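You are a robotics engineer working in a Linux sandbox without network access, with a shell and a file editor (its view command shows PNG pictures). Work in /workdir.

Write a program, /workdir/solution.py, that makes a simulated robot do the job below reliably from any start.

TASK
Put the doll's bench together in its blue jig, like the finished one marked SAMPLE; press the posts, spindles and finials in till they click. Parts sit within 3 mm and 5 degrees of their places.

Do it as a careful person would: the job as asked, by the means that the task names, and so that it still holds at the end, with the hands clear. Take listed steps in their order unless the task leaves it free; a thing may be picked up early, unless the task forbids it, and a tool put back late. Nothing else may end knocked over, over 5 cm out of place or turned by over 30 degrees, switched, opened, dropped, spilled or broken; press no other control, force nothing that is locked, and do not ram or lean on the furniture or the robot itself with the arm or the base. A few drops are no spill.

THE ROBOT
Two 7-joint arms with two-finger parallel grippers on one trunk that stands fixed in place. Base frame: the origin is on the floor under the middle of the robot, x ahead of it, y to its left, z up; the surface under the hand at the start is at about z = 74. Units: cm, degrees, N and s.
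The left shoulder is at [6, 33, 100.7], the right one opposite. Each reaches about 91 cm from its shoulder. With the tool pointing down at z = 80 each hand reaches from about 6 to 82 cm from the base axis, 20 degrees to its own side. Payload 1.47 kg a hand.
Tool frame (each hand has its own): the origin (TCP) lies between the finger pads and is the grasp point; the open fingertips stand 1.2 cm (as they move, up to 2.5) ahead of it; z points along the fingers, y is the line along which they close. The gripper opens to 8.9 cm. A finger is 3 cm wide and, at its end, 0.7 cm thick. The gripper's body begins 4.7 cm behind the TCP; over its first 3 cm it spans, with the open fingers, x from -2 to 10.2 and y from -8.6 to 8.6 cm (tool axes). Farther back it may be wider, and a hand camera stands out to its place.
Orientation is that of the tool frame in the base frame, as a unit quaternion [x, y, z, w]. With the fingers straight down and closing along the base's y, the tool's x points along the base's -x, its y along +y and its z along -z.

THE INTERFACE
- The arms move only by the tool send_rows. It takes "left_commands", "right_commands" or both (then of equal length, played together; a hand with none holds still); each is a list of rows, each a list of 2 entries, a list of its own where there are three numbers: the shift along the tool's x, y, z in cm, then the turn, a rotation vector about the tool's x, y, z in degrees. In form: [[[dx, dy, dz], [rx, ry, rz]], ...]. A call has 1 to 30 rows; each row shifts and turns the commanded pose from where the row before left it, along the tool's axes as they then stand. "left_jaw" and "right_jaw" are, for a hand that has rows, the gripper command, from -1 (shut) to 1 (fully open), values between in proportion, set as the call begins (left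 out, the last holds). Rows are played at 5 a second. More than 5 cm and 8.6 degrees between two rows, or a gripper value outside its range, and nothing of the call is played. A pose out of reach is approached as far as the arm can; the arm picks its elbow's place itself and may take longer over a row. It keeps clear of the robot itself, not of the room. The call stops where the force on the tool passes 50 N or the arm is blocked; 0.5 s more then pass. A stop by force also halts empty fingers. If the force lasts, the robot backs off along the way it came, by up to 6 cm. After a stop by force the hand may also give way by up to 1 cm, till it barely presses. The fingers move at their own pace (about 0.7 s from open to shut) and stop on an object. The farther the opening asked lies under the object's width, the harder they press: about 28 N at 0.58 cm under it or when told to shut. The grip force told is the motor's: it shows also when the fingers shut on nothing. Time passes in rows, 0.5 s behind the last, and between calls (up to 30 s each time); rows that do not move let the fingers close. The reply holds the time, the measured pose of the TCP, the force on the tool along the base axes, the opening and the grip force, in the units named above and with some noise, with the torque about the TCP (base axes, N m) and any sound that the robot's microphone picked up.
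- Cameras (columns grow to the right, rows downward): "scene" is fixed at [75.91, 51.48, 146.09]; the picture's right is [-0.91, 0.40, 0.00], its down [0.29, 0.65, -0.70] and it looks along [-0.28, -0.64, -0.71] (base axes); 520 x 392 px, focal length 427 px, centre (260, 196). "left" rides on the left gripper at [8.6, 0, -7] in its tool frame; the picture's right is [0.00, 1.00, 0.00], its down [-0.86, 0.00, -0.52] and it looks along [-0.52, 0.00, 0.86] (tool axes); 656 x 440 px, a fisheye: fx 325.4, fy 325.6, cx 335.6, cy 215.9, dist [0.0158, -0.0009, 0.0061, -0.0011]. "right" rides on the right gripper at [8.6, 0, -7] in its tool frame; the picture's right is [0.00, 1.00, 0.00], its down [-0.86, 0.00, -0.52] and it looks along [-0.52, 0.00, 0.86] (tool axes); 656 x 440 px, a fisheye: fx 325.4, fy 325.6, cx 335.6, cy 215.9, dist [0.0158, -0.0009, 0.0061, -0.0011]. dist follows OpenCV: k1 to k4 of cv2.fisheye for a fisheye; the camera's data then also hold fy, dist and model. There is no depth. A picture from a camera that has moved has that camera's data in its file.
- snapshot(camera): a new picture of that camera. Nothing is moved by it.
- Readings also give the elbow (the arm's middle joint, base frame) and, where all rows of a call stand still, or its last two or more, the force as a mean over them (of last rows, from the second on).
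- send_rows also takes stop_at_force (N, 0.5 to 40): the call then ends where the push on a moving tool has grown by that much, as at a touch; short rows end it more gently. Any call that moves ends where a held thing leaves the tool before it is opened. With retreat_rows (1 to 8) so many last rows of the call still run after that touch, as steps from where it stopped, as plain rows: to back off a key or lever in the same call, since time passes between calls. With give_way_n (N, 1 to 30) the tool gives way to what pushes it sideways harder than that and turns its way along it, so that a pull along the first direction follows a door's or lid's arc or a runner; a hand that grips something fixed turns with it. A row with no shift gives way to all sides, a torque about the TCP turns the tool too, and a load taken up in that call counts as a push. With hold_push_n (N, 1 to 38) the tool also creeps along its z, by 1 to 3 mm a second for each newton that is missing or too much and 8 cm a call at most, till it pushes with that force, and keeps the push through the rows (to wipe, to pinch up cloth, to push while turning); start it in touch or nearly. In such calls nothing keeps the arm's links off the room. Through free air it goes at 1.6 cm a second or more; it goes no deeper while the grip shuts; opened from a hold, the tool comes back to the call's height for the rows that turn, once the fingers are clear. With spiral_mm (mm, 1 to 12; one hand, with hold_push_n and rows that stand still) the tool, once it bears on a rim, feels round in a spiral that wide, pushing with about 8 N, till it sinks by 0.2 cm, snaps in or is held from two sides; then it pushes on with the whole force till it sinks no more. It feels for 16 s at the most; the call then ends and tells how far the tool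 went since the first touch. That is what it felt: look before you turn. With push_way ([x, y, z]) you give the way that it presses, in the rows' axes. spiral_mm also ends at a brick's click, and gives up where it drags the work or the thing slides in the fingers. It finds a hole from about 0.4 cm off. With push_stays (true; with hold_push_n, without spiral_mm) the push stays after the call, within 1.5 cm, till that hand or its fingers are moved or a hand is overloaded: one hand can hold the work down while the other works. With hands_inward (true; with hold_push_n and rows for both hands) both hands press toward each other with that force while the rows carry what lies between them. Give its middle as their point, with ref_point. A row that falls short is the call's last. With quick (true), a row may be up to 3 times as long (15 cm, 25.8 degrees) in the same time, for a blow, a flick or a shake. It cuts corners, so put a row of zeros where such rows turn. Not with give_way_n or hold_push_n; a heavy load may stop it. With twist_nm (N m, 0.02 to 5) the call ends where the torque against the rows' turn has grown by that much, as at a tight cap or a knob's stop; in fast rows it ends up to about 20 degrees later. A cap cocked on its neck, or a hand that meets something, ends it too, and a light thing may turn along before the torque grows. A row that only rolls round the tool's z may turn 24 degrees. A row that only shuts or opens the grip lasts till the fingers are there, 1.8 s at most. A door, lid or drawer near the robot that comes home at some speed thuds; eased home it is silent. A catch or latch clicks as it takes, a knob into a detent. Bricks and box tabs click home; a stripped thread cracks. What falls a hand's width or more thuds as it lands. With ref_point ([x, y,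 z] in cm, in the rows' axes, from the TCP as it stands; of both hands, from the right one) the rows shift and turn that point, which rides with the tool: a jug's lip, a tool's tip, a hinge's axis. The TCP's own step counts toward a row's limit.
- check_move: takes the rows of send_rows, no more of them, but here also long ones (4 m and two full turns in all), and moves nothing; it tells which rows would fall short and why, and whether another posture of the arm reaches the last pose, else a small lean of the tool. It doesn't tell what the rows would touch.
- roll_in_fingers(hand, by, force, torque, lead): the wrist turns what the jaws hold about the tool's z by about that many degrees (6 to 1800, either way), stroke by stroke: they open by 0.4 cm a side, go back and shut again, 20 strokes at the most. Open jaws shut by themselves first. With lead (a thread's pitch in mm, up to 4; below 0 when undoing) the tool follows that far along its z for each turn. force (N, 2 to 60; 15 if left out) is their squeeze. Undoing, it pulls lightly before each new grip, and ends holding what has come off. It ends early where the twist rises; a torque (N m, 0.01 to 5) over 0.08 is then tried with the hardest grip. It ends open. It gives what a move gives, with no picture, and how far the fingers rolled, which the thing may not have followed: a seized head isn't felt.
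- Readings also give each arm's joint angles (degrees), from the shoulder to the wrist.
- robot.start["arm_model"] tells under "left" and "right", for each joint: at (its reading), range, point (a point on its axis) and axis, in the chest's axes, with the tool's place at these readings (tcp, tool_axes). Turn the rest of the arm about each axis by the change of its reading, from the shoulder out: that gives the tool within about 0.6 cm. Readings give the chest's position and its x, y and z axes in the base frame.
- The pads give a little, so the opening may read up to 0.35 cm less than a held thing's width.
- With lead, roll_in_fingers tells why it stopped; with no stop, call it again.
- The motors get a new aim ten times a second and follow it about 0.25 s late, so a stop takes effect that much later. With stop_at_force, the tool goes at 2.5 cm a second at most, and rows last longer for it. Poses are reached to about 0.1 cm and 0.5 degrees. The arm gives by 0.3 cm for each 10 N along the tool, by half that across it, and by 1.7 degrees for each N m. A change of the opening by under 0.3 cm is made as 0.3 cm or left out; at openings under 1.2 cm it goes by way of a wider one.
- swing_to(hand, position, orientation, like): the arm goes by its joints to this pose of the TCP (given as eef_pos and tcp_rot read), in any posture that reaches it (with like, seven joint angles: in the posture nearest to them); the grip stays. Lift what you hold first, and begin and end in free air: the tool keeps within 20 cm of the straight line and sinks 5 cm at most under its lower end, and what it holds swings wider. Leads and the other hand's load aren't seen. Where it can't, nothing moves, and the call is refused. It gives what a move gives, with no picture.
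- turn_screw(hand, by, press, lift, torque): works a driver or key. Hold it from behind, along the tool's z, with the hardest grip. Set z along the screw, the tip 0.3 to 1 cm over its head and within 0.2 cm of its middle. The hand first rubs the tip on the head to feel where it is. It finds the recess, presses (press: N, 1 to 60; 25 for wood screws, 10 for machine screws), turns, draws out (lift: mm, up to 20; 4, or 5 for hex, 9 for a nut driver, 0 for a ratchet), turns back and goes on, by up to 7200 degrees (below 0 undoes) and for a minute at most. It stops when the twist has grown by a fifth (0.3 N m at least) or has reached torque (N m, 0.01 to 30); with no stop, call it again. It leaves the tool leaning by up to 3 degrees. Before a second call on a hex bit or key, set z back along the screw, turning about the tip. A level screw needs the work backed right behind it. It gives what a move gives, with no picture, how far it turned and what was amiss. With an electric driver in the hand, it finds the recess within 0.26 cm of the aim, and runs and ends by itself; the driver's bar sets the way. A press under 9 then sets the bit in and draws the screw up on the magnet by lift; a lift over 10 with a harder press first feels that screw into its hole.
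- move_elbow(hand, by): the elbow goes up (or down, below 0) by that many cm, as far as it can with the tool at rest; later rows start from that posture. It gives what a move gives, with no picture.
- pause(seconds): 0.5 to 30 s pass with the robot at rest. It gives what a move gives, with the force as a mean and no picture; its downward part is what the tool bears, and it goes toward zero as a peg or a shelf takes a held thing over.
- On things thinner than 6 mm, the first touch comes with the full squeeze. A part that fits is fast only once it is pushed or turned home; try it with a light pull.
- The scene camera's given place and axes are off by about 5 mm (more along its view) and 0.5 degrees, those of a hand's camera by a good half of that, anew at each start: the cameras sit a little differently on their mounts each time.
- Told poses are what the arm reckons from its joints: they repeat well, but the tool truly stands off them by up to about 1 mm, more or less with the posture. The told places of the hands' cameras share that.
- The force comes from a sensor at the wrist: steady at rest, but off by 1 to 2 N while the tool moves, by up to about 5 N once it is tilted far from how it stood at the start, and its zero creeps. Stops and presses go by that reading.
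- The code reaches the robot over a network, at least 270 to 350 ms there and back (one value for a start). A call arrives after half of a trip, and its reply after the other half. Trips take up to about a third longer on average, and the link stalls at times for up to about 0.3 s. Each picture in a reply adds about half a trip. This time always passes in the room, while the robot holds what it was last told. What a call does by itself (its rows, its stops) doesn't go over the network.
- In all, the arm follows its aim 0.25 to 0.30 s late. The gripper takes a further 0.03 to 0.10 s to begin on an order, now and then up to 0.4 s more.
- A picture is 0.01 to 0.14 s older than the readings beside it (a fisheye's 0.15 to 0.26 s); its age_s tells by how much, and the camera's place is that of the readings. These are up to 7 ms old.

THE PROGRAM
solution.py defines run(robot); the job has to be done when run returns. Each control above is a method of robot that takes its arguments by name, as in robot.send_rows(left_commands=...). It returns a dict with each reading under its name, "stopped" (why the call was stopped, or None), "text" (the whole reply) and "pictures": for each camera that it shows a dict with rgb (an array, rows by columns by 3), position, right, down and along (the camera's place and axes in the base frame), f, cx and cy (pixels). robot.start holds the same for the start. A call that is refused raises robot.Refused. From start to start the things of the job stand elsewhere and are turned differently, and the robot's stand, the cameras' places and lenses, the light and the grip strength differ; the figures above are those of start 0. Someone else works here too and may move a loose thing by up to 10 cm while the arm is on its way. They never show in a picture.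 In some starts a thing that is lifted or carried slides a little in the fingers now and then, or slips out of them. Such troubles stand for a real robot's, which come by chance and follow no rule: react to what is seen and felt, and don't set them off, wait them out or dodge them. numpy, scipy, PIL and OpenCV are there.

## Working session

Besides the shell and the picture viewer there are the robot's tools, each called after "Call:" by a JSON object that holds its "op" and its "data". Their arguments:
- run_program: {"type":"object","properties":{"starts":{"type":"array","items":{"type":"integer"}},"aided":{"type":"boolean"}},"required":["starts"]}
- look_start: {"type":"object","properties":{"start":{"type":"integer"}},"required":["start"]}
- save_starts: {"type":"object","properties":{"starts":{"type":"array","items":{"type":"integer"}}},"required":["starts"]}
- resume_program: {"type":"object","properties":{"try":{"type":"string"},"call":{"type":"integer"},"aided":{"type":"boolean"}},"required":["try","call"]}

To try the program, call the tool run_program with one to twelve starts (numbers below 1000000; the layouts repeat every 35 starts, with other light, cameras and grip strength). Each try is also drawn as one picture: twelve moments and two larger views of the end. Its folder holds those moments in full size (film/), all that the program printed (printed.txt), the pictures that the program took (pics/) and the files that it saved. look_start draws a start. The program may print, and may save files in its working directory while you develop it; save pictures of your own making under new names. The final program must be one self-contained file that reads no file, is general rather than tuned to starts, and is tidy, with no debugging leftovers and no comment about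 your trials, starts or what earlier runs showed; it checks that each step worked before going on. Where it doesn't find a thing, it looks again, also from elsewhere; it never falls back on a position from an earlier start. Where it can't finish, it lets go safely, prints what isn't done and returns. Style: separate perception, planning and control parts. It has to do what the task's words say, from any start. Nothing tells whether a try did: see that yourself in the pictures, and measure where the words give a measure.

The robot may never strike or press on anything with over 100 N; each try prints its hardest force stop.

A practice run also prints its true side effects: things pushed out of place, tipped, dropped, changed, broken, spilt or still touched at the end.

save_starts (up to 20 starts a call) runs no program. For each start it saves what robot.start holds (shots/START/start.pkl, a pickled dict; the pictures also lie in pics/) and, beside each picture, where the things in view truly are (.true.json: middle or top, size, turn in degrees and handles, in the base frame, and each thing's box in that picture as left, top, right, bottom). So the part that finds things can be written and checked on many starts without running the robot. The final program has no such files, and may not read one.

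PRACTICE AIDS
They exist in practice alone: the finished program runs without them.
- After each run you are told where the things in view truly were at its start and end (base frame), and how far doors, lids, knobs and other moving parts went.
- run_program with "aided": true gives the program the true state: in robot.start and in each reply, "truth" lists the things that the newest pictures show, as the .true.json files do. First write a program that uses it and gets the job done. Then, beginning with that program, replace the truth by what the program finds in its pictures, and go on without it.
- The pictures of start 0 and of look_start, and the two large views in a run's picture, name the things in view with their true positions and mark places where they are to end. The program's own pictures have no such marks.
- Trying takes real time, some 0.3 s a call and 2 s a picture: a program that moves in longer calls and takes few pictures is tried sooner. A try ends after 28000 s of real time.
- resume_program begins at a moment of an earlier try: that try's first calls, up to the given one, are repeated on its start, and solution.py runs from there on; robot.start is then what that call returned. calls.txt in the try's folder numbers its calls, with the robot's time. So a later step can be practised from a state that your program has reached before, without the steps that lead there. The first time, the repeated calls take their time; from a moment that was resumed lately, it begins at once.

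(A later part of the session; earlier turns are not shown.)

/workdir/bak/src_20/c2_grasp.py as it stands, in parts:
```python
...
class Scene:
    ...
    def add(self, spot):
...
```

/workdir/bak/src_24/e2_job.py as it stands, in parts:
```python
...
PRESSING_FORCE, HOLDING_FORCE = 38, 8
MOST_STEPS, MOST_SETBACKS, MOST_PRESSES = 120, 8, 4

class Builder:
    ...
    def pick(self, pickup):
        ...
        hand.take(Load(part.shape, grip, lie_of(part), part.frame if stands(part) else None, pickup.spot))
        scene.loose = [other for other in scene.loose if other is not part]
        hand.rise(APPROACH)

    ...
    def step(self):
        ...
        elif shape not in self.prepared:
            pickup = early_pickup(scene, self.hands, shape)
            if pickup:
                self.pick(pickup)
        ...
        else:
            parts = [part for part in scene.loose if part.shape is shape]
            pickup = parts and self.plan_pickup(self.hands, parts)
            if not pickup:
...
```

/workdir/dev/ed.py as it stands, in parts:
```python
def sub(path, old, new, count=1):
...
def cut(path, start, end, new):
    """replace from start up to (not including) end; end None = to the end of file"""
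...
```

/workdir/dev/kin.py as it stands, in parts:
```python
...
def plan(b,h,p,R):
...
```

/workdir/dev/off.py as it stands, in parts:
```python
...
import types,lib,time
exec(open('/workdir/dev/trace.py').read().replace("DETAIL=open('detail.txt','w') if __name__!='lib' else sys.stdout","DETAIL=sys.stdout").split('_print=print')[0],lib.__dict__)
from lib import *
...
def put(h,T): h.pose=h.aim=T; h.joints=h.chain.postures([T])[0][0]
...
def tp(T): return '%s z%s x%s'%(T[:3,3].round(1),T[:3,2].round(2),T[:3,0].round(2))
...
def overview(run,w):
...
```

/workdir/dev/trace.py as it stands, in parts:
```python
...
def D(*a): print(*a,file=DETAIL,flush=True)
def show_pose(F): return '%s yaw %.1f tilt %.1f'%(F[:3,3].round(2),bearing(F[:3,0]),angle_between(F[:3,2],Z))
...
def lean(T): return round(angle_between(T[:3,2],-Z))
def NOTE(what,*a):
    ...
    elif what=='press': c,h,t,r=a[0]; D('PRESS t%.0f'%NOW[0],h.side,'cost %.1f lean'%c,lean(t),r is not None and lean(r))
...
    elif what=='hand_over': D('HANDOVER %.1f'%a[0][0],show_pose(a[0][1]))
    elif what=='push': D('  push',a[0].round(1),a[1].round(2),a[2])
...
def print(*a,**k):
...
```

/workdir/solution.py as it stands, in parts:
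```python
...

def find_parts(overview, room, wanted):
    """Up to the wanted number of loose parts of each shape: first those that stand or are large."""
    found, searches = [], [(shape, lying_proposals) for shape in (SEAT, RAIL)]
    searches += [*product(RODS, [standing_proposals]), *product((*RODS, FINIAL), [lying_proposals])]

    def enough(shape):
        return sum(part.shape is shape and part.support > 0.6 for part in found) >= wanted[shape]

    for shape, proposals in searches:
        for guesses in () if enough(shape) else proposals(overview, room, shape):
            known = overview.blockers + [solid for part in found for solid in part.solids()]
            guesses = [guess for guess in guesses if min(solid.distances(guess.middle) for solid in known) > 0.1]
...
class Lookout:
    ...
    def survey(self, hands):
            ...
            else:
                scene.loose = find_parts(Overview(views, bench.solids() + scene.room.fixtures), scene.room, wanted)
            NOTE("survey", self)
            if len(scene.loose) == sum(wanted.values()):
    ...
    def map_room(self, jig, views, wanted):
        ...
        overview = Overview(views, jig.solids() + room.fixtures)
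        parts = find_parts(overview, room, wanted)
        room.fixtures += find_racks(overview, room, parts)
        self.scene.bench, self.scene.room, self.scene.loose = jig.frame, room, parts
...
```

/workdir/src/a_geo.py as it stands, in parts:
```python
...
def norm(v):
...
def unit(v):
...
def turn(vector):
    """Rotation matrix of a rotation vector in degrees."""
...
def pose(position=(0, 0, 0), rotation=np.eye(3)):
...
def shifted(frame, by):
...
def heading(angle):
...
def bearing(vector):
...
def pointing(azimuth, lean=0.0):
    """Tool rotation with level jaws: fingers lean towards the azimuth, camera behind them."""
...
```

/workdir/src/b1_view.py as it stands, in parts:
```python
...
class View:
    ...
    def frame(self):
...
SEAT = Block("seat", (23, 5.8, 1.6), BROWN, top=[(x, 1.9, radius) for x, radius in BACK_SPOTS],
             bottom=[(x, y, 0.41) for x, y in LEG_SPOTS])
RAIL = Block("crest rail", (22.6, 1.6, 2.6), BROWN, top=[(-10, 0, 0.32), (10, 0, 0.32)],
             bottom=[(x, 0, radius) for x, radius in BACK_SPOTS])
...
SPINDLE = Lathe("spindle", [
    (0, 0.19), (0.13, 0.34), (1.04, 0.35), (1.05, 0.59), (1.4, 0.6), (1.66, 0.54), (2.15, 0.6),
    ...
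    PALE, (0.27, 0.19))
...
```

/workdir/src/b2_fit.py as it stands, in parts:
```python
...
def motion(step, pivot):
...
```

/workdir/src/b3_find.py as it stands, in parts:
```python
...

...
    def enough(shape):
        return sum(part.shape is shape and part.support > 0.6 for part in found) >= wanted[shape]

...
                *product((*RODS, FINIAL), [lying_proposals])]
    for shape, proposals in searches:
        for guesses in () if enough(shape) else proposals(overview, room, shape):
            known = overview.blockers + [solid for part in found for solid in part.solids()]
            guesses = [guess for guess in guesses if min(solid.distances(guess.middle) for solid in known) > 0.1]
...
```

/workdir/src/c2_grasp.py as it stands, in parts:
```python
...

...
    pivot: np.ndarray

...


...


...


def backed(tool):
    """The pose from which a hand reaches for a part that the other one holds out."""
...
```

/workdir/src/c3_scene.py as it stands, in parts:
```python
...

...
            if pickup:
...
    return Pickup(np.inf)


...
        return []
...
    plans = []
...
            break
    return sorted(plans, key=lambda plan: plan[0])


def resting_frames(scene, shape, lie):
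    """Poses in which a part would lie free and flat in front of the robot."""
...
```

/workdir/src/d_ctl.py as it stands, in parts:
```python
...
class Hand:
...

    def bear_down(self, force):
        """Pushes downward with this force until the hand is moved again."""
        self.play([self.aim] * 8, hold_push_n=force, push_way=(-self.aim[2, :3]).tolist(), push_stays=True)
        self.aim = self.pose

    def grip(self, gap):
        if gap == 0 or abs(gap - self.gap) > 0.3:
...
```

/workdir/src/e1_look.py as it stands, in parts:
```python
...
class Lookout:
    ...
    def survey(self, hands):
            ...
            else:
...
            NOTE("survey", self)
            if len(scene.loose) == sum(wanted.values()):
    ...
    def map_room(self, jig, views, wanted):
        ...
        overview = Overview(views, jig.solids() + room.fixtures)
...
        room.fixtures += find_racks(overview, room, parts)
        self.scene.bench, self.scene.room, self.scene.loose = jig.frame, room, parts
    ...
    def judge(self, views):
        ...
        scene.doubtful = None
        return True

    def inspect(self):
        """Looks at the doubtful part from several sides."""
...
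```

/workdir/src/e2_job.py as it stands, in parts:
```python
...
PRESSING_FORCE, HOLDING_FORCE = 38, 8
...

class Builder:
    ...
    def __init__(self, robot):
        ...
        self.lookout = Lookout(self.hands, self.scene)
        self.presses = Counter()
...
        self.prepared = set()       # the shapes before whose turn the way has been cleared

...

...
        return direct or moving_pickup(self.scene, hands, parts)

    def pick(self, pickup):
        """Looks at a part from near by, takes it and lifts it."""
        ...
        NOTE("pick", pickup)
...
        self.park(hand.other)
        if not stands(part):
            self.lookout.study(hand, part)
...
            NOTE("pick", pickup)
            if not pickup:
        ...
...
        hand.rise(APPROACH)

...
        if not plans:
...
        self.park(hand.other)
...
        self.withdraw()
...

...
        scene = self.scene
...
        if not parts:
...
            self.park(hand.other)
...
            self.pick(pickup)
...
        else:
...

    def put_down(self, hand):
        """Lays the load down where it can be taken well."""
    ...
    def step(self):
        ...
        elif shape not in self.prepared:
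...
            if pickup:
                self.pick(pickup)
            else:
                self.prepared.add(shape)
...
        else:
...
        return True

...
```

```bash
cd /workdir/dev && grep -h '^SURVEY' ../runs/025_start5/detail.txt | cut -c1-330; python3 - <<'E'
from ed import *
cut('src/d_ctl.py','    def bear_down','    def grip(','''    def bear_down(self, force):
        """Pushes downward with this force until the hand is moved again."""
        self.play([self.aim] * 8, hold_push_n=force, push_way=(-self.aim[2, :3]).tolist(), push_stays=True)
        self.aim = self.pose

''')
sub('src/b3_find.py','''def find_parts(overview, room, wanted):
    """Up to the wanted number of loose parts of each shape: first those that stand or are large."""
    found, searches = [], [(shape, lying_proposals) for shape in (SEAT, RAIL)]
    searches += [*product(RODS, [standing_proposals]), *product((*RODS, FINIAL), [lying_proposals])]

    def enough(shape):
        return sum(part.shape is shape and part.support > 0.6 for part in found) >= wanted[shape]

    for shape, proposals in searches:
        for guesses in () if enough(shape) else proposals(overview, room, shape):
''','''def find_parts(overview, room, wanted, last=()):
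    """Up to the wanted number of loose parts of each shape, sought first where they last were."""
    def enough(shape):
        return sum(part.shape is shape and part.support > 0.6 for part in found) >= wanted[shape]

    found = [Guess(part.shape, part.frame, 0.2, 1.5, pivot=part.shape.middle) for part in last]
    found = [part for part in found if best_of([part], overview.views_of(part.middle), overview.blockers).borne_out(0.72)]
    overview.take([solid for part in found for solid in part.solids()], 0.5)
    searches = [*product((SEAT, RAIL), [lying_proposals]), *product(RODS, [standing_proposals]),
                *product((*RODS, FINIAL), [lying_proposals])]
    for shape, proposals in searches:
        for guesses in () if enough(shape) else proposals(overview, room, shape):
''')
sub('src/e1_look.py','''                scene.loose = find_parts(Overview(views, bench.solids() + scene.room.fixtures), scene.room, wanted)
''','''                overview = Overview(views, bench.solids() + scene.room.fixtures)
                scene.loose = find_parts(overview, scene.room, wanted, scene.loose)
''')
sub('src/e1_look.py','''        parts = find_parts(overview, room, wanted)
''','''        parts = find_parts(overview, room, wanted, self.scene.loose)
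''')
s=open('/workdir/src/c2_grasp.py').read()
sub('src/c2_grasp.py','def backed(tool):','''class Shove(NamedTuple):
    way: np.ndarray
    contact: np.ndarray     # the point of the part that is pushed
    stroke: float
    motion: np.ndarray      # shift and turn of the part, as for the function of that name
    pivot: np.ndarray

    def frames(self, start):
        """The poses through which the part is expected to go."""
        return np.array([motion(self.motion * share, self.pivot) @ start for share in (0, 0.3, 0.6, 1)])


def shoves(part):
    """The ways of shoving a lying part straight on, or of swinging it round by one end."""
    rotation, length, width, _ = lie_of(part)
    along = unit(part.frame[:3, :3] @ rotation[0] * [1, 1, 0])
    for angle, stroke in product(range(0, 360, 30 if part.shape is FINIAL else 90), (2.5, 5, 9)):
        way, (cosine, sine, _) = turn(Z * angle) @ along, heading(angle)
        contact = part.middle - way * np.hypot(cosine * length, sine * width) / 2
        yield Shove(way, contact, stroke, np.append(way * stroke, 0 * Z), part.middle)
        for off in np.array([-0.35, 0.35]) * length if angle % 180 and stroke < 0.3 * length else ():
            yield Shove(way, contact + along * off, stroke, np.append(0 * Z, Z * sine * stroke / (1.7 * off)),
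                        part.middle - 0.7 * off * along)


def shoving_poses(shove, height):
    """Tool poses with the shut fingers ready behind a part of this height, and their costs."""
    finger = box_skin([-1.5, -0.8, -4], [1.5, 0.8, 0], 0.3)[:, :3] + fingertip(0) * Z
    axes, poses, costs = turn(Z * bearing(shove.way)), [], []
    for spin, ahead, aside in product(range(0, 360, 90), range(-45, 46, 15), range(-60, 61, 20)):
        rotation = turn(X * aside) @ turn(-Y * ahead) @ pointing(spin)
        points = finger @ rotation.T
        middle = points[:, 2].min() - 0.2 + height / 2
        front, low = points[points[:, 2] < middle + height / 2, 0].max(), points[points[:, 2] < middle + 0.1]
        overhang, face = front - low[:, 0].max(), low[low[:, 0] > low[:, 0].max() - 0.25, 1]
        if overhang < 0.45 * height:
            for side in np.linspace(face.min(), face.max(), 7)[1:-1]:
                poses.append(pose(shove.contact, axes) @ pose(-np.array([front + 0.6, side, middle]), rotation))
                costs.append(3 * overhang / height + abs(aside) / 40 + abs(side - face.mean()) + 1 / (np.ptp(face) + 0.4))
    return np.array(poses), np.array(costs)


def backed(tool):''')
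sub('src/c3_scene.py','''def resting_frames''','''def clearing_pickup(scene, hands, part):
    """The pickup of a neighbour that is all that keeps the hands from a part."""
    for other in scene.loose:
        if other is not part and clearances([part.frame], part_skin(part.shape, pose()), other.solids()) < 2.9:
            without = replace(scene, loose=[own for own in scene.loose if own is not other])
            pickup = moving_pickup(without, hands, [part]) and moving_pickup(scene, hands, [other])
            if pickup:
                return pickup
    return Pickup(np.inf)


def shoving_plans(scene, hands, part):
    """Ways (cost, hand, its poses before and after) to shove a part to where it can be taken, best first."""
    start, skin = pick_frames(part)[0], part_skin(part.shape, pose())
    fixed = replace(scene, loose=list(filter(stands, scene.loose))).obstacles(sunk=0.45)
    options = [shove for shove in shoves(part) for room in [clearances(shove.frames(start), skin, fixed)]
               if room.min() > min(room[0], 0) - 0.2]
    if not options:
        return []
    frames = np.array([shove.frames(start)[-1] for shove in options])
    grips = sorted(carrying_grips(part), key=lambda grip: grip.cost)[:80]
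    others = scene.obstacles(part, 0.1)
    later = np.min([grip_costs(hand.chain, frames, grips, scene.obstacles(part, 0.25), (0, APPROACH))
                    for hand in hands], (0, 1)).clip(0, 12)
    later += norm((frames @ np.append(part.shape.middle, 1))[:, :3] - MEETING_PLACES[0]) / 3
    later -= clearances(frames, skin, scene.room.fixtures + scene.things(part))
    plans = []
    for k, hand in product(np.argsort(later), hands):
        poses, costs = shoving_poses(options[k], lie_of(part)[3])
        stroke = pose(options[k].way * (options[k].stroke + 0.6)) - pose()
        costs += rate(hand.chain, poses, gripper_skin(0), others + part.solids(), 0.15, (0, 1.5, APPROACH))
        for share in (0.3, 0.6, 1):
            live = np.isfinite(costs)
            costs[live] += rate(hand.chain, poses[live] + share * stroke, gripper_skin(0), others, 0.15) / 3
        plans += [(later[k] + costs[n] / 2, hand, poses[n], poses[n] + stroke) for n in cheapest(costs, 1)]
        if len(plans) > 5:
            break
    return sorted(plans, key=lambda plan: plan[0])


def resting_frames''')
cut('src/e2_job.py','    def plan_pickup','    def pick(','''    def plan_pickup(self, hands, parts, spots):
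        direct = spots and direct_pickup(self.scene, hands, parts, spots)
        return direct or moving_pickup(self.scene, hands, parts)

''')
sub('src/e2_job.py','''        self.park(hand.other)
        if not stands(part):
            self.lookout.study(hand, part)
            pickup = self.plan_pickup([hand], [part], pickup.spot is None)
''','''        self.misses += 1
        self.park(hand.other)
        if not stands(part):
            self.lookout.study(hand, part)
            pickup = self.plan_pickup([hand], [part], pickup.spot and [pickup.spot])
''')
sub('src/e2_job.py','''        scene.loose = [other for other in scene.loose if other is not part]
''','''        scene.loose, self.misses = [other for other in scene.loose if other is not part], 0
''')
sub('src/e2_job.py','''        self.presses = Counter()
''','''        self.presses = Counter()
        self.misses = 0             # tries at taking a part since the last one that was taken
''')
sub('src/e2_job.py','''    def put_down(self''','''    def shove(self, part):
        """Pushes a lying part out of a tight or far place, and looks where it has got to."""
        plans = shoving_plans(self.scene, self.hands, part)
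        if not plans:
            raise Setback(f"no way was found to get at the {part.shape.name}")
        _, hand, start, end = plans[0]
        NOTE("shove", plans[0], part)
        hand.chain.shun(start)
        self.park(hand.other)
        hand.prepare(0, self.scene.obstacles())
        hand.travel(shifted(start, APPROACH * Z), self.scene.obstacles())
        if hand.touch(start, 3.5, 0.3):
            hand.play([shifted(hand.pose, 0.15 * Z)])
        way = end[:3, 3] - start[:3, 3]
        hand.touch(shifted(hand.aim, way), 10, 0.5)
        hand.play([shifted(hand.pose, -0.5 * unit(way))])
        self.withdraw()
        self.lookout.survey(self.hands)

    def fetch(self, shape):
        """Takes a part of this shape, a fallen one first, or else makes room for taking one."""
        scene = self.scene
        parts = sorted((part for part in scene.loose if part.shape is shape), key=stands)
        if not parts:
            raise Setback(f"no {shape.name} was found")
        lying, spots = [part for part in parts if not stands(part)], scene.open_spots(shape)
        pickup = lying and self.plan_pickup(self.hands, lying, spots)
        if not pickup and len(lying) < len(parts):
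            pickup = self.plan_pickup(self.hands, parts[len(lying):], spots)
        if not pickup and lying:
            hand = max(self.hands, key=lambda own: own.outward * lying[0].middle[1])
            self.park(hand.other)
            self.lookout.study(hand, lying[0])
            pickup = self.plan_pickup(self.hands, lying[:1], spots)
        pickup = pickup or clearing_pickup(scene, self.hands, parts[0])
        part = pickup.part if pickup else parts[0]
        if pickup and (self.misses < MOST_MISSES or stands(part)):
            self.pick(pickup)
        elif stands(part):
            raise Setback(f"no way was found to get at the {shape.name}")
        else:
            self.misses = 0
            self.shove(part)

    def put_down(self''')
cut('src/e2_job.py','''            parts = [part for part in scene.loose if part.shape is shape]
            pickup = parts and''','        return True\n\n    def withdraw','''            self.fetch(shape)
''')
sub('src/e2_job.py','''            pickup = early_pickup(scene, self.hands, shape)
''','''            pickup = self.misses < MOST_MISSES and early_pickup(scene, self.hands, shape)
''')
sub('src/e2_job.py','''                self.prepared.add(shape)
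''','''                self.prepared.add(shape)
                self.misses = 0
''')
sub('src/e2_job.py','MOST_STEPS, MOST_SETBACKS, MOST_PRESSES = 120, 8, 4','MOST_STEPS, MOST_SETBACKS, MOST_PRESSES, MOST_MISSES = 150, 16, 4, 3')
sub('dev/trace.py',"    elif what=='hand_over'","    elif what=='shove': c,h,s,e=a[0]; D('SHOVE',a[1].shape.name,a[1].middle.round(1),h.side,'cost %.1f lean %d'%(c,lean(s)),s[:3,3].round(1),(e-s)[:3,3].round(1))\n    elif what=='hand_over'")
E
cat > t27.py <<'E'
from off import *
import sys
for run,w,shape in (('24_57',2,SPINDLE),('24_46',-1,FINIAL),('24_47',-1,RAIL)):
    b,o=overview(run,w); s=b.scene
    for h in b.hands: put(h,h.rest); h.gap=8.9
    wanted=Counter(x.shape for x in SPOTS if x not in s.placed)
    s.loose=[p for p in find_parts(o,s.room,wanted)]
    for p in s.loose:
        if p.shape is shape and not stands(p) and p.middle[0]<95:
            t=time.time(); m=moving_pickup(s,b.hands,[p]); d=direct_pickup(s,b.hands,[p],s.open_spots(shape)); c=clearing_pickup(s,b.hands,p)
            print(run,p.middle.round(1),show_pose(p.frame),'%.2f'%p.support,'move %.1f direct %.1f clear %.1f'%(m.cost,d.cost,c.cost),'t%.0f'%(time.time()-t)); t=time.time()
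            for c,h,a,e in shoving_plans(s,b.hands,p)[:3]: print('   %.1f'%c,h.side,tp(a),(e-a)[:3,3].round(1))
            print('   t%.0f'%(time.time()-t))
E
python3 t27.py
```

```text
SURVEY jig [63.69  5.84 76.65] yaw -87.9 tilt 0.1 mat [64.4  2.5] [83.1 32.1] racks [([93.0, 3.0], [26.4, 10.4]), ([93.0, 3.0], [23.4, 6.2]), ([68.0, -24.0], [19.6, 2.0]), ([55.0, 28.0], [16.2, 2.5]), ([68.0, 28.0], [8.1, 2.0]), ([55.0, -23.0], [8.1, 2.0])]
24_57 [ 78.8 -14.5  75.7] [ 74.39 -13.63  75.68] yaw -13.5 tilt 89.9 0.90 move inf direct inf clear 4.1 t1
   t1
24_57 [ 76.  -16.9  76.2] [ 75.81 -21.29  75.48] yaw 89.1 tilt 80.5 0.82 move inf direct inf clear inf t0
   17.0 right [ 76.  -22.8  78.6] z[ 0.34 -0.01 -0.94] x[ 0.94 -0.03  0.34] [0.2 5.6 0. ]
   27.3 right [ 76.  -22.8  78.6] z[ 0.34 -0.01 -0.94] x[ 0.94 -0.03  0.34] [0.1 3.1 0. ]
   t2
24_46 [ 57.2 -22.6  75.7] [ 57.75 -23.97  75.67] yaw 79.1 tilt 90.0 0.85 move inf direct inf clear inf t0
   t5
24_47 [ 92.5 -10.4  75.4] [ 92.48 -10.38  75.41] yaw 85.5 tilt 179.0 0.98 move inf direct inf clear inf t0
   29.2 right [ 90.1 -23.5  76.9] z[ 0.85  0.19 -0.48] x[ 0.5  -0.04  0.87] [0.2 3.1 0. ]
   t2
```

```bash
cd /workdir && ls && wc -l src/*.py && cat build.sh && ls runs | tail -20
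```

```text
__pycache__
bak
build.sh
dev
pics
runs
shots
solution.py
src
start0
view
   144 src/a_geo.py
   243 src/b1_view.py
   199 src/b2_fit.py
   270 src/b3_find.py
   312 src/c1_plan.py
   201 src/c2_grasp.py
   271 src/c3_scene.py
   222 src/d_ctl.py
   227 src/e1_look.py
   302 src/e2_job.py
  2391 total
#!/bin/bash
# usage: build.sh [python line to append]   (development build with tracing)
cd /workdir; cat src/[a-e]*.py dev/trace.py > solution.py; echo "$1" >> solution.py; python3 -m py_compile solution.py; python3 -m pyflakes solution.py 2>/dev/null | head
020_start17
020_start28
021_start18
022_start18
023_start29
023_start33
023_start5
024_start43
024_start45
024_start46
024_start47
024_start50
024_start51
024_start52
024_start56
024_start57
024_start62
024_start64
024_start68
025_start5
```

```bash
cd /workdir && cat src/a_geo.py src/e2_job.py
```

```text
"""Assembles the doll's bench in its jig: legs, seat, posts, spindles, crest rail, finials.

The file has five parts: geometry, perception, planning, control and the job itself.
Lengths are in cm, angles in degrees, and poses are 4 x 4 matrices in the base frame.
"""
from collections import Counter
from dataclasses import dataclass, field, replace
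from functools import lru_cache
from itertools import product
from typing import NamedTuple

import cv2
import numpy as np
from scipy.linalg import block_diag
from scipy.ndimage import grey_dilation, maximum_filter1d
from scipy.optimize import linear_sum_assignment, linprog
from scipy.spatial.transform import Rotation

# ======================================================================================
# Geometry
# ======================================================================================

X, Y, Z = np.eye(3)


def norm(v):
    return np.sqrt(np.einsum("...i,...i", v, v))


def largest(v):
    """The largest of the three components."""
    return np.maximum(np.maximum(v[..., 0], v[..., 1]), v[..., 2])


def unit(v):
    v = np.asarray(v, float)
    return v / np.maximum(norm(v), 1e-12)[..., None]


def turn(vector):
    """Rotation matrix of a rotation vector in degrees."""
    return Rotation.from_rotvec(np.asarray(vector, float), degrees=True).as_matrix()


def turn_vector(rotation):
    return Rotation.from_matrix(rotation).as_rotvec(degrees=True)


def pose(position=(0, 0, 0), rotation=np.eye(3)):
    frame = np.eye(4)
    frame[:3, :3], frame[:3, 3] = rotation, position
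    return frame


def inverse(frame):
    return pose(-frame[:3, :3].T @ frame[:3, 3], frame[:3, :3].T)


def place(frame, points):
    """Points given in a frame, expressed in that frame's parent."""
    return np.asarray(points, float) @ frame[:3, :3].T + frame[:3, 3]


def shifted(frame, by):
    return pose(frame[:3, 3] + by, frame[:3, :3])


def heading(angle):
    return np.array([np.cos(np.radians(angle)), np.sin(np.radians(angle)), 0.0])


def bearing(vector):
    return np.degrees(np.arctan2(vector[1], vector[0]))


def angle_between(a, b):
    return np.degrees(np.arccos(np.clip(unit(a) @ unit(b), -1, 1)))


def turn_onto(a, b):
    """The smallest rotation that takes direction a to direction b."""
    axis = np.cross(a, b)
    if np.linalg.norm(axis) < 1e-9:
        axis = np.cross(a, X if abs(unit(a)[0]) < 0.9 else Y)
    return turn(unit(axis) * angle_between(a, b))


def axes_from(y, z):
    """Rotation whose second and third columns are y and z."""
    z = unit(z)
    y = unit(y - (y @ z) * z)
    return np.column_stack([np.cross(y, z), y, z])


def distance(a, b):
    """How far two poses lie apart: (cm, degrees)."""
    return (np.linalg.norm(a[:3, 3] - b[:3, 3]),
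            np.linalg.norm(turn_vector(a[:3, :3].T @ b[:3, :3])))


def turn_angles(poses, frame):
    """By how many degrees each of the poses is turned from the frame."""
    return np.degrees(Rotation.from_matrix(poses[:, :3, :3] @ frame[:3, :3].T).magnitude())


def between(a, b, step=4.5, step_angle=7.5):
    """Evenly spaced poses from a (left out) to b."""
    span, angle = distance(a, b)
    count = max(1, int(np.ceil(max(span / step, angle / step_angle))))
    swing = turn_vector(a[:3, :3].T @ b[:3, :3])
    return [pose(a[:3, 3] + (b[:3, 3] - a[:3, 3]) * t, a[:3, :3] @ turn(swing * t))
            for t in np.arange(1, count + 1) / count]


def pointing(azimuth, lean=0.0):
    """Tool rotation with level jaws: fingers lean towards the azimuth, camera behind them."""
    return turn(Z * azimuth) @ turn(-Y * lean) @ np.diag([-1.0, 1.0, -1.0])


@dataclass
class Solid:
    """An obstacle: a box with half sizes, swollen by a radius."""
    frame: np.ndarray
    half: np.ndarray
    radius: float = 0.0

    @staticmethod
    def capsule(a, b, radius):
        return Solid(pose((a + b) / 2, turn_onto(Z, b - a)), Z * np.linalg.norm(b - a) / 2, radius)

    def distances(self, points):
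        excess = np.abs((points - self.frame[:3, 3]) @ self.frame[:3, :3]) - self.half
        return norm(np.maximum(excess, 0)) + np.minimum(largest(excess), 0) - self.radius

    def hides(self, eye, points):
        """Which of the points lie behind this solid, seen from the eye."""
        start, rays = (eye - self.frame[:3, 3]) @ self.frame[:3, :3], (points - eye) @ self.frame[:3, :3]
        rays = np.where(np.abs(rays) < 1e-9, 1e-9, rays)
        half = self.half + 0.9 * self.radius
        one, other = (half - start) / rays, (-half - start) / rays
        enter, leave = largest(np.minimum(one, other)), -largest(-np.maximum(one, other))
        return (enter < leave) & (enter < 0.99) & (leave > 0)




# ======================================================================================
# The job: building
# ======================================================================================

PRESSING_FORCE, HOLDING_FORCE = 38, 8
MOST_STEPS, MOST_SETBACKS, MOST_PRESSES, MOST_MISSES = 150, 16, 4, 3


class Builder:
    """Carries out the steps, and checks each of them."""

    def __init__(self, robot):
        self.hands = left, right = Hand(robot, "left"), Hand(robot, "right")
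        left.other, right.other = right, left
        self.scene = Scene()
        self.lookout = Lookout(self.hands, self.scene)
        self.presses = Counter()
        self.misses = 0             # tries at taking a part since the last one that was taken
        self.prepared = set()       # the shapes before whose turn the way has been cleared

    def park(self, hand):
        self.lookout.watching = False
        (hand.stand_aside if hand.load else hand.park)(self.lookout.obstacles())

    def plan_pickup(self, hands, parts, spots):
        direct = spots and direct_pickup(self.scene, hands, parts, spots)
        return direct or moving_pickup(self.scene, hands, parts)

    def pick(self, pickup):
        """Looks at a part from near by, takes it and lifts it."""
        scene, hand, part = self.scene, pickup.hand, pickup.part
        NOTE("pick", pickup)
        self.misses += 1
        self.park(hand.other)
        if not stands(part):
            self.lookout.study(hand, part)
            pickup = self.plan_pickup([hand], [part], pickup.spot and [pickup.spot])
            NOTE("pick", pickup)
            if not pickup:
                return
        grip, before = pickup.grip, part.frame
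        hand.prepare(grip.opening, scene.obstacles())
        hand.travel(shifted(pickup.tool, APPROACH * Z), scene.obstacles())
        self.lookout.recheck(hand, part)
        spin = turn(Z * turn_vector(part.frame[:3, :3] @ before[:3, :3].T)[2] * (not stands(part)))
        middle = place(before, part.shape.middle)
        tool = pose(part.middle + spin @ (pickup.tool[:3, 3] - middle), spin @ pickup.tool[:3, :3])
        hand.line(shifted(tool, (APPROACH - 0.5) * Z))
        to_floor = isinstance(part.shape, Lathe) and not stands(part)
        if hand.touch(shifted(tool, -0.4 * to_floor * Z), 3.5, 0.3):
            if hand.pose[2, 3] > tool[2, 3] + 0.4:
                raise Setback(f"the fingers met something on their way down to the {part.shape.name}")
            hand.play([shifted(hand.pose, 0.08 * Z)])
        hand.take(Load(part.shape, grip, lie_of(part), pickup.spot))
        scene.loose, self.misses = [other for other in scene.loose if other is not part], 0
        hand.rise(APPROACH)

    def shove(self, part):
        """Pushes a lying part out of a tight or far place, and looks where it has got to."""
        plans = shoving_plans(self.scene, self.hands, part)
        if not plans:
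            raise Setback(f"no way was found to get at the {part.shape.name}")
        _, hand, start, end = plans[0]
        NOTE("shove", plans[0], part)
        hand.chain.shun(start)
        self.park(hand.other)
        hand.prepare(0, self.scene.obstacles())
        hand.travel(shifted(start, APPROACH * Z), self.scene.obstacles())
        if hand.touch(start, 3.5, 0.3):
            hand.play([shifted(hand.pose, 0.15 * Z)])
        way = end[:3, 3] - start[:3, 3]
        hand.touch(shifted(hand.aim, way), 10, 0.5)
        hand.play([shifted(hand.pose, -0.5 * unit(way))])
        self.withdraw()
        self.lookout.survey(self.hands)

    def fetch(self, shape):
        """Takes a part of this shape, a fallen one first, or else makes room for taking one."""
        scene = self.scene
        parts = sorted((part for part in scene.loose if part.shape is shape), key=stands)
        if not parts:
            raise Setback(f"no {shape.name} was found")
        lying, spots = [part for part in parts if not stands(part)], scene.open_spots(shape)
        pickup = lying and self.plan_pickup(self.hands, lying, spots)
        if not pickup and len(lying) < len(parts):
            pickup = self.plan_pickup(self.hands, parts[len(lying):], spots)
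        if not pickup and lying:
            hand = max(self.hands, key=lambda own: own.outward * lying[0].middle[1])
            self.park(hand.other)
            self.lookout.study(hand, lying[0])
            pickup = self.plan_pickup(self.hands, lying[:1], spots)
        pickup = pickup or clearing_pickup(scene, self.hands, parts[0])
        part = pickup.part if pickup else parts[0]
        if pickup and (self.misses < MOST_MISSES or stands(part)):
            self.pick(pickup)
        elif stands(part):
            raise Setback(f"no way was found to get at the {shape.name}")
        else:
            self.misses = 0
            self.shove(part)

    def put_down(self, hand):
        """Lays the load down where it can be taken well."""
        scene, load = self.scene, hand.load
        self.park(hand.other)
        poses, costs, frames = put_down_poses(scene, hand)
        k = hand.visit([shifted(tool, APPROACH * Z) for tool in poses], costs, scene.obstacles())
        if k is None:
            raise Setback(f"no free place was found for the {load.shape.name}")
        NOTE("put_down", frames[k], costs[k])
        hand.touch(shifted(poses[k], -1.0 * Z), 3.5, 0.3)
        hand.release()
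        scene.loose.append(Guess(load.shape, frames[k]))
        hand.rise(APPROACH)

    def hand_over(self, hand):
        """Passes the load to the other hand, which takes it from its upper side."""
        taker, load, obstacles = hand.other, hand.load, self.scene.obstacles()
        self.park(taker)
        plans = hand_over_plans(self.scene, hand)
        k = hand.visit([frame @ load.grip.hold for _, frame, _ in plans], [cost for cost, *_ in plans], obstacles)
        if k is None:
            return self.put_down(hand)
        grip = plans[k][2]
        NOTE("hand_over", plans[k])
        taker.prepare(grip.opening + 1.5, obstacles)
        taker.travel(backed(hand.held().frame @ grip.hold), obstacles)
        tool = self.lookout.follow(taker).frame @ grip.hold
        taker.line(backed(tool))
        if taker.touch(tool, 4):
            taker.line(backed(tool), 1.2)
            raise Setback(f"the fingers met something on their way to the {load.shape.name}")
        taker.take(Load(load.shape, grip, load.shape.lies()[0], self.scene.next_spot(load.shape)))
        hand.release()
        hand.line(backed(hand.aim), 1.2)

    def bring_over(self, hand, spot):
        """Takes the load to just above its spot; False if that can't be done as it is held."""
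        scene, grip = self.scene, hand.load.grip
        self.park(hand.other)
        frames = np.array([shifted(frame, (spot.depth + 0.3) * Z) for frame in spot.frames(scene.bench)])
        poses = np.array([shifted(frame, (HOVER - 0.3) * Z) @ grip.hold for frame in frames])
        costs = place_costs(scene, hand, spot, [grip])[0] + turn_angles(poses, hand.pose) / 300
        costs += sight_costs(scene, spot, Guess(spot.shape, frames[0]), frames @ grip.hold, hand.gap, []) / 2
        if hand.visit(poses, costs, scene.obstacles()) is None:
            return False
        self.lookout.watch(hand, spot)
        return True

    def lower(self, hand, spot, home):
        """Lets the load down into its spot; True if it went in."""
        below = shifted(hand.aim, (home[2, 3] - hand.pose[2, 3] - 0.7) * Z)
        for force in (3, 6, 10):
            hand.touch(below, force, 0.15)
            depth = spot.depth + home[2, 3] - hand.pose[2, 3]
            NOTE("lower", force, depth, hand)
            if depth > spot.depth - 0.35:
                break
        return depth > max(ENTRY, spot.depth - 0.5)

    def guide_in(self, hand, spot):
        """Lines the load up by the pictures of both hands and lowers it; True if it went in."""
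        for attempt in range(6):
            home = self.lookout.measure(hand, spot)
            if home is None:
                break
            tips = place(inverse(hand.load.grip.hold), spot.mating_points())
            entry = shifted(home, (spot.depth + 0.3) * Z)
            misses = place(entry, tips) - place(hand.pose, tips)
            NOTE("miss", misses)
            if (np.abs(misses) > np.array([0.06, 0.06, 0.3]) + 0.02 * attempt).any():
                hand.settle(entry, tips)
            elif self.lower(hand, spot, home):
                return True
            else:
                hand.line(shifted(entry, Z), 1.0)
        return False

    def insert(self, hand):
        """Puts the load into its spot, if need be from other sides; else it is to be taken anew."""
        scene, spot = self.scene, hand.load.spot
        hand.clicked = False
        for attempt in range(3):
            if not self.bring_over(hand, spot):
                break
            if (self.lookout.watching or attempt == 2) and self.guide_in(hand, spot):
                hand.release()
                scene.placed.append(spot)
                scene.clicked += [spot] if spot.clicks and hand.clicked else []
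                scene.doubtful = spot
                hand.rise(APPROACH)
                TAG[0] = "judge"
                self.lookout.judge(self.lookout.look_at_work(hand))
                return
            for own in self.hands:
                own.chain.shun(own.pose)
            hand.rise(HOVER)
        hand.load = hand.load._replace(spot=None)

    def press(self, spot):
        """Presses a part in with the shut fingertips till it clicks."""
        plans = pressing_plans(self.scene, self.hands, spot)
        if not plans:
            raise Setback(f"no way was found to press the {spot.shape.name}")
        _, hand, tool, rest = plans[0]
        NOTE("press", plans[0])
        self.park(hand.other)
        for own, goal in [(hand, tool)] + ([] if rest is None else [(hand.other, rest)]):
            own.prepare(0, self.scene.obstacles())
            own.travel(shifted(goal, HOVER * Z), self.scene.obstacles())
        if rest is not None:
            if not hand.other.touch(shifted(rest, -0.8 * Z), 3, 0.2):
                raise Setback("the holding hand did not feel the bench")
            hand.other.bear_down(HOLDING_FORCE)
        hand.clicked, self.scene.doubtful = False, spot
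        if not hand.touch(shifted(tool, -0.9 * Z), 3, 0.2):
            raise Setback(f"the {spot.shape.name} was not felt in its place")
        hand.push(PRESSING_FORCE)
        self.presses[spot] += 1
        if hand.clicked:
            self.scene.clicked.append(spot)
            self.scene.doubtful = None
        hand.line(shifted(tool, HOVER * Z), 1.0)
        if rest is not None:
            hand.other.line(shifted(rest, HOVER * Z), 1.0)
        if not hand.clicked:
            raise Setback(f"the {spot.shape.name} did not click")

    def step(self):
        """Does the next thing that is to be done; False if there is none."""
        scene = self.scene
        loaded = next((hand for hand in self.hands if hand.load), None)
        shape = next((shape for shape in STAGES if scene.open_spots(shape)), None)
        unpressed = [spot for spot in scene.unpressed() if self.presses[spot] < MOST_PRESSES]
        if loaded and loaded.load.spot:
            self.insert(loaded)
        elif loaded:
            (self.hand_over if loaded.load.overturned else self.put_down)(loaded)
        elif scene.doubtful:
            self.lookout.inspect()
        elif unpressed:
            self.press(unpressed[0])
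        elif shape is None:
            return False
        elif shape not in self.prepared:
            pickup = self.misses < MOST_MISSES and early_pickup(scene, self.hands, shape)
            if pickup:
                self.pick(pickup)
            else:
                self.prepared.add(shape)
                self.misses = 0
        else:
            self.fetch(shape)
        return True

    def withdraw(self):
        """Lifts the hands off whatever they were at, and takes them to their rests."""
        for hand in self.hands:
            hand.aim = hand.pose
            if self.scene.room and hand.pose[2, 3] < hand.rest[2, 3] - 1:
                hand.touch(hand.chain.drawn_in(shifted(hand.pose, APPROACH * Z)), 12, 0.5)
        for hand in sorted(self.hands, key=lambda own: distance(own.pose, own.rest)[0]):
            self.park(hand)

    def work(self):
        """Goes through the steps; after a setback it withdraws and looks again.

        A hand that holds something joins in the looking only if the work is stuck.
        """
        steps, stuck = 0, False
        for _ in range(MOST_SETBACKS):
            before = steps
            try:
                self.withdraw()
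                self.lookout.survey([hand for hand in self.hands if stuck or not hand.load])
                while steps < MOST_STEPS and self.step():
                    steps += 1
                return
            except (Setback, self.hands[0].robot.Refused) as setback:
                print(f"Setback: {setback}")
                stuck = steps == before
                for hand in self.hands:
                    hand.chain.shun(hand.pose)

    def finish(self):
        """Lays down what is still held, takes the hands clear and tells what is left undone."""
        for action in [lambda h=hand: h.load and self.put_down(h) for hand in self.hands] + [self.withdraw]:
            try:
                action()
            except (Setback, self.hands[0].robot.Refused) as setback:
                print(f"Setback: {setback}")
        undone = [f"{spot.shape.name} not in place" for spot in SPOTS if spot not in self.scene.placed]
        undone += [f"{spot.shape.name} not clicked in" for spot in self.scene.unpressed()]
        print("Not done: " + ", ".join(undone) if undone else "The bench is put together.")


def run(robot):
    builder = Builder(robot)
    builder.work()
    builder.finish()
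```

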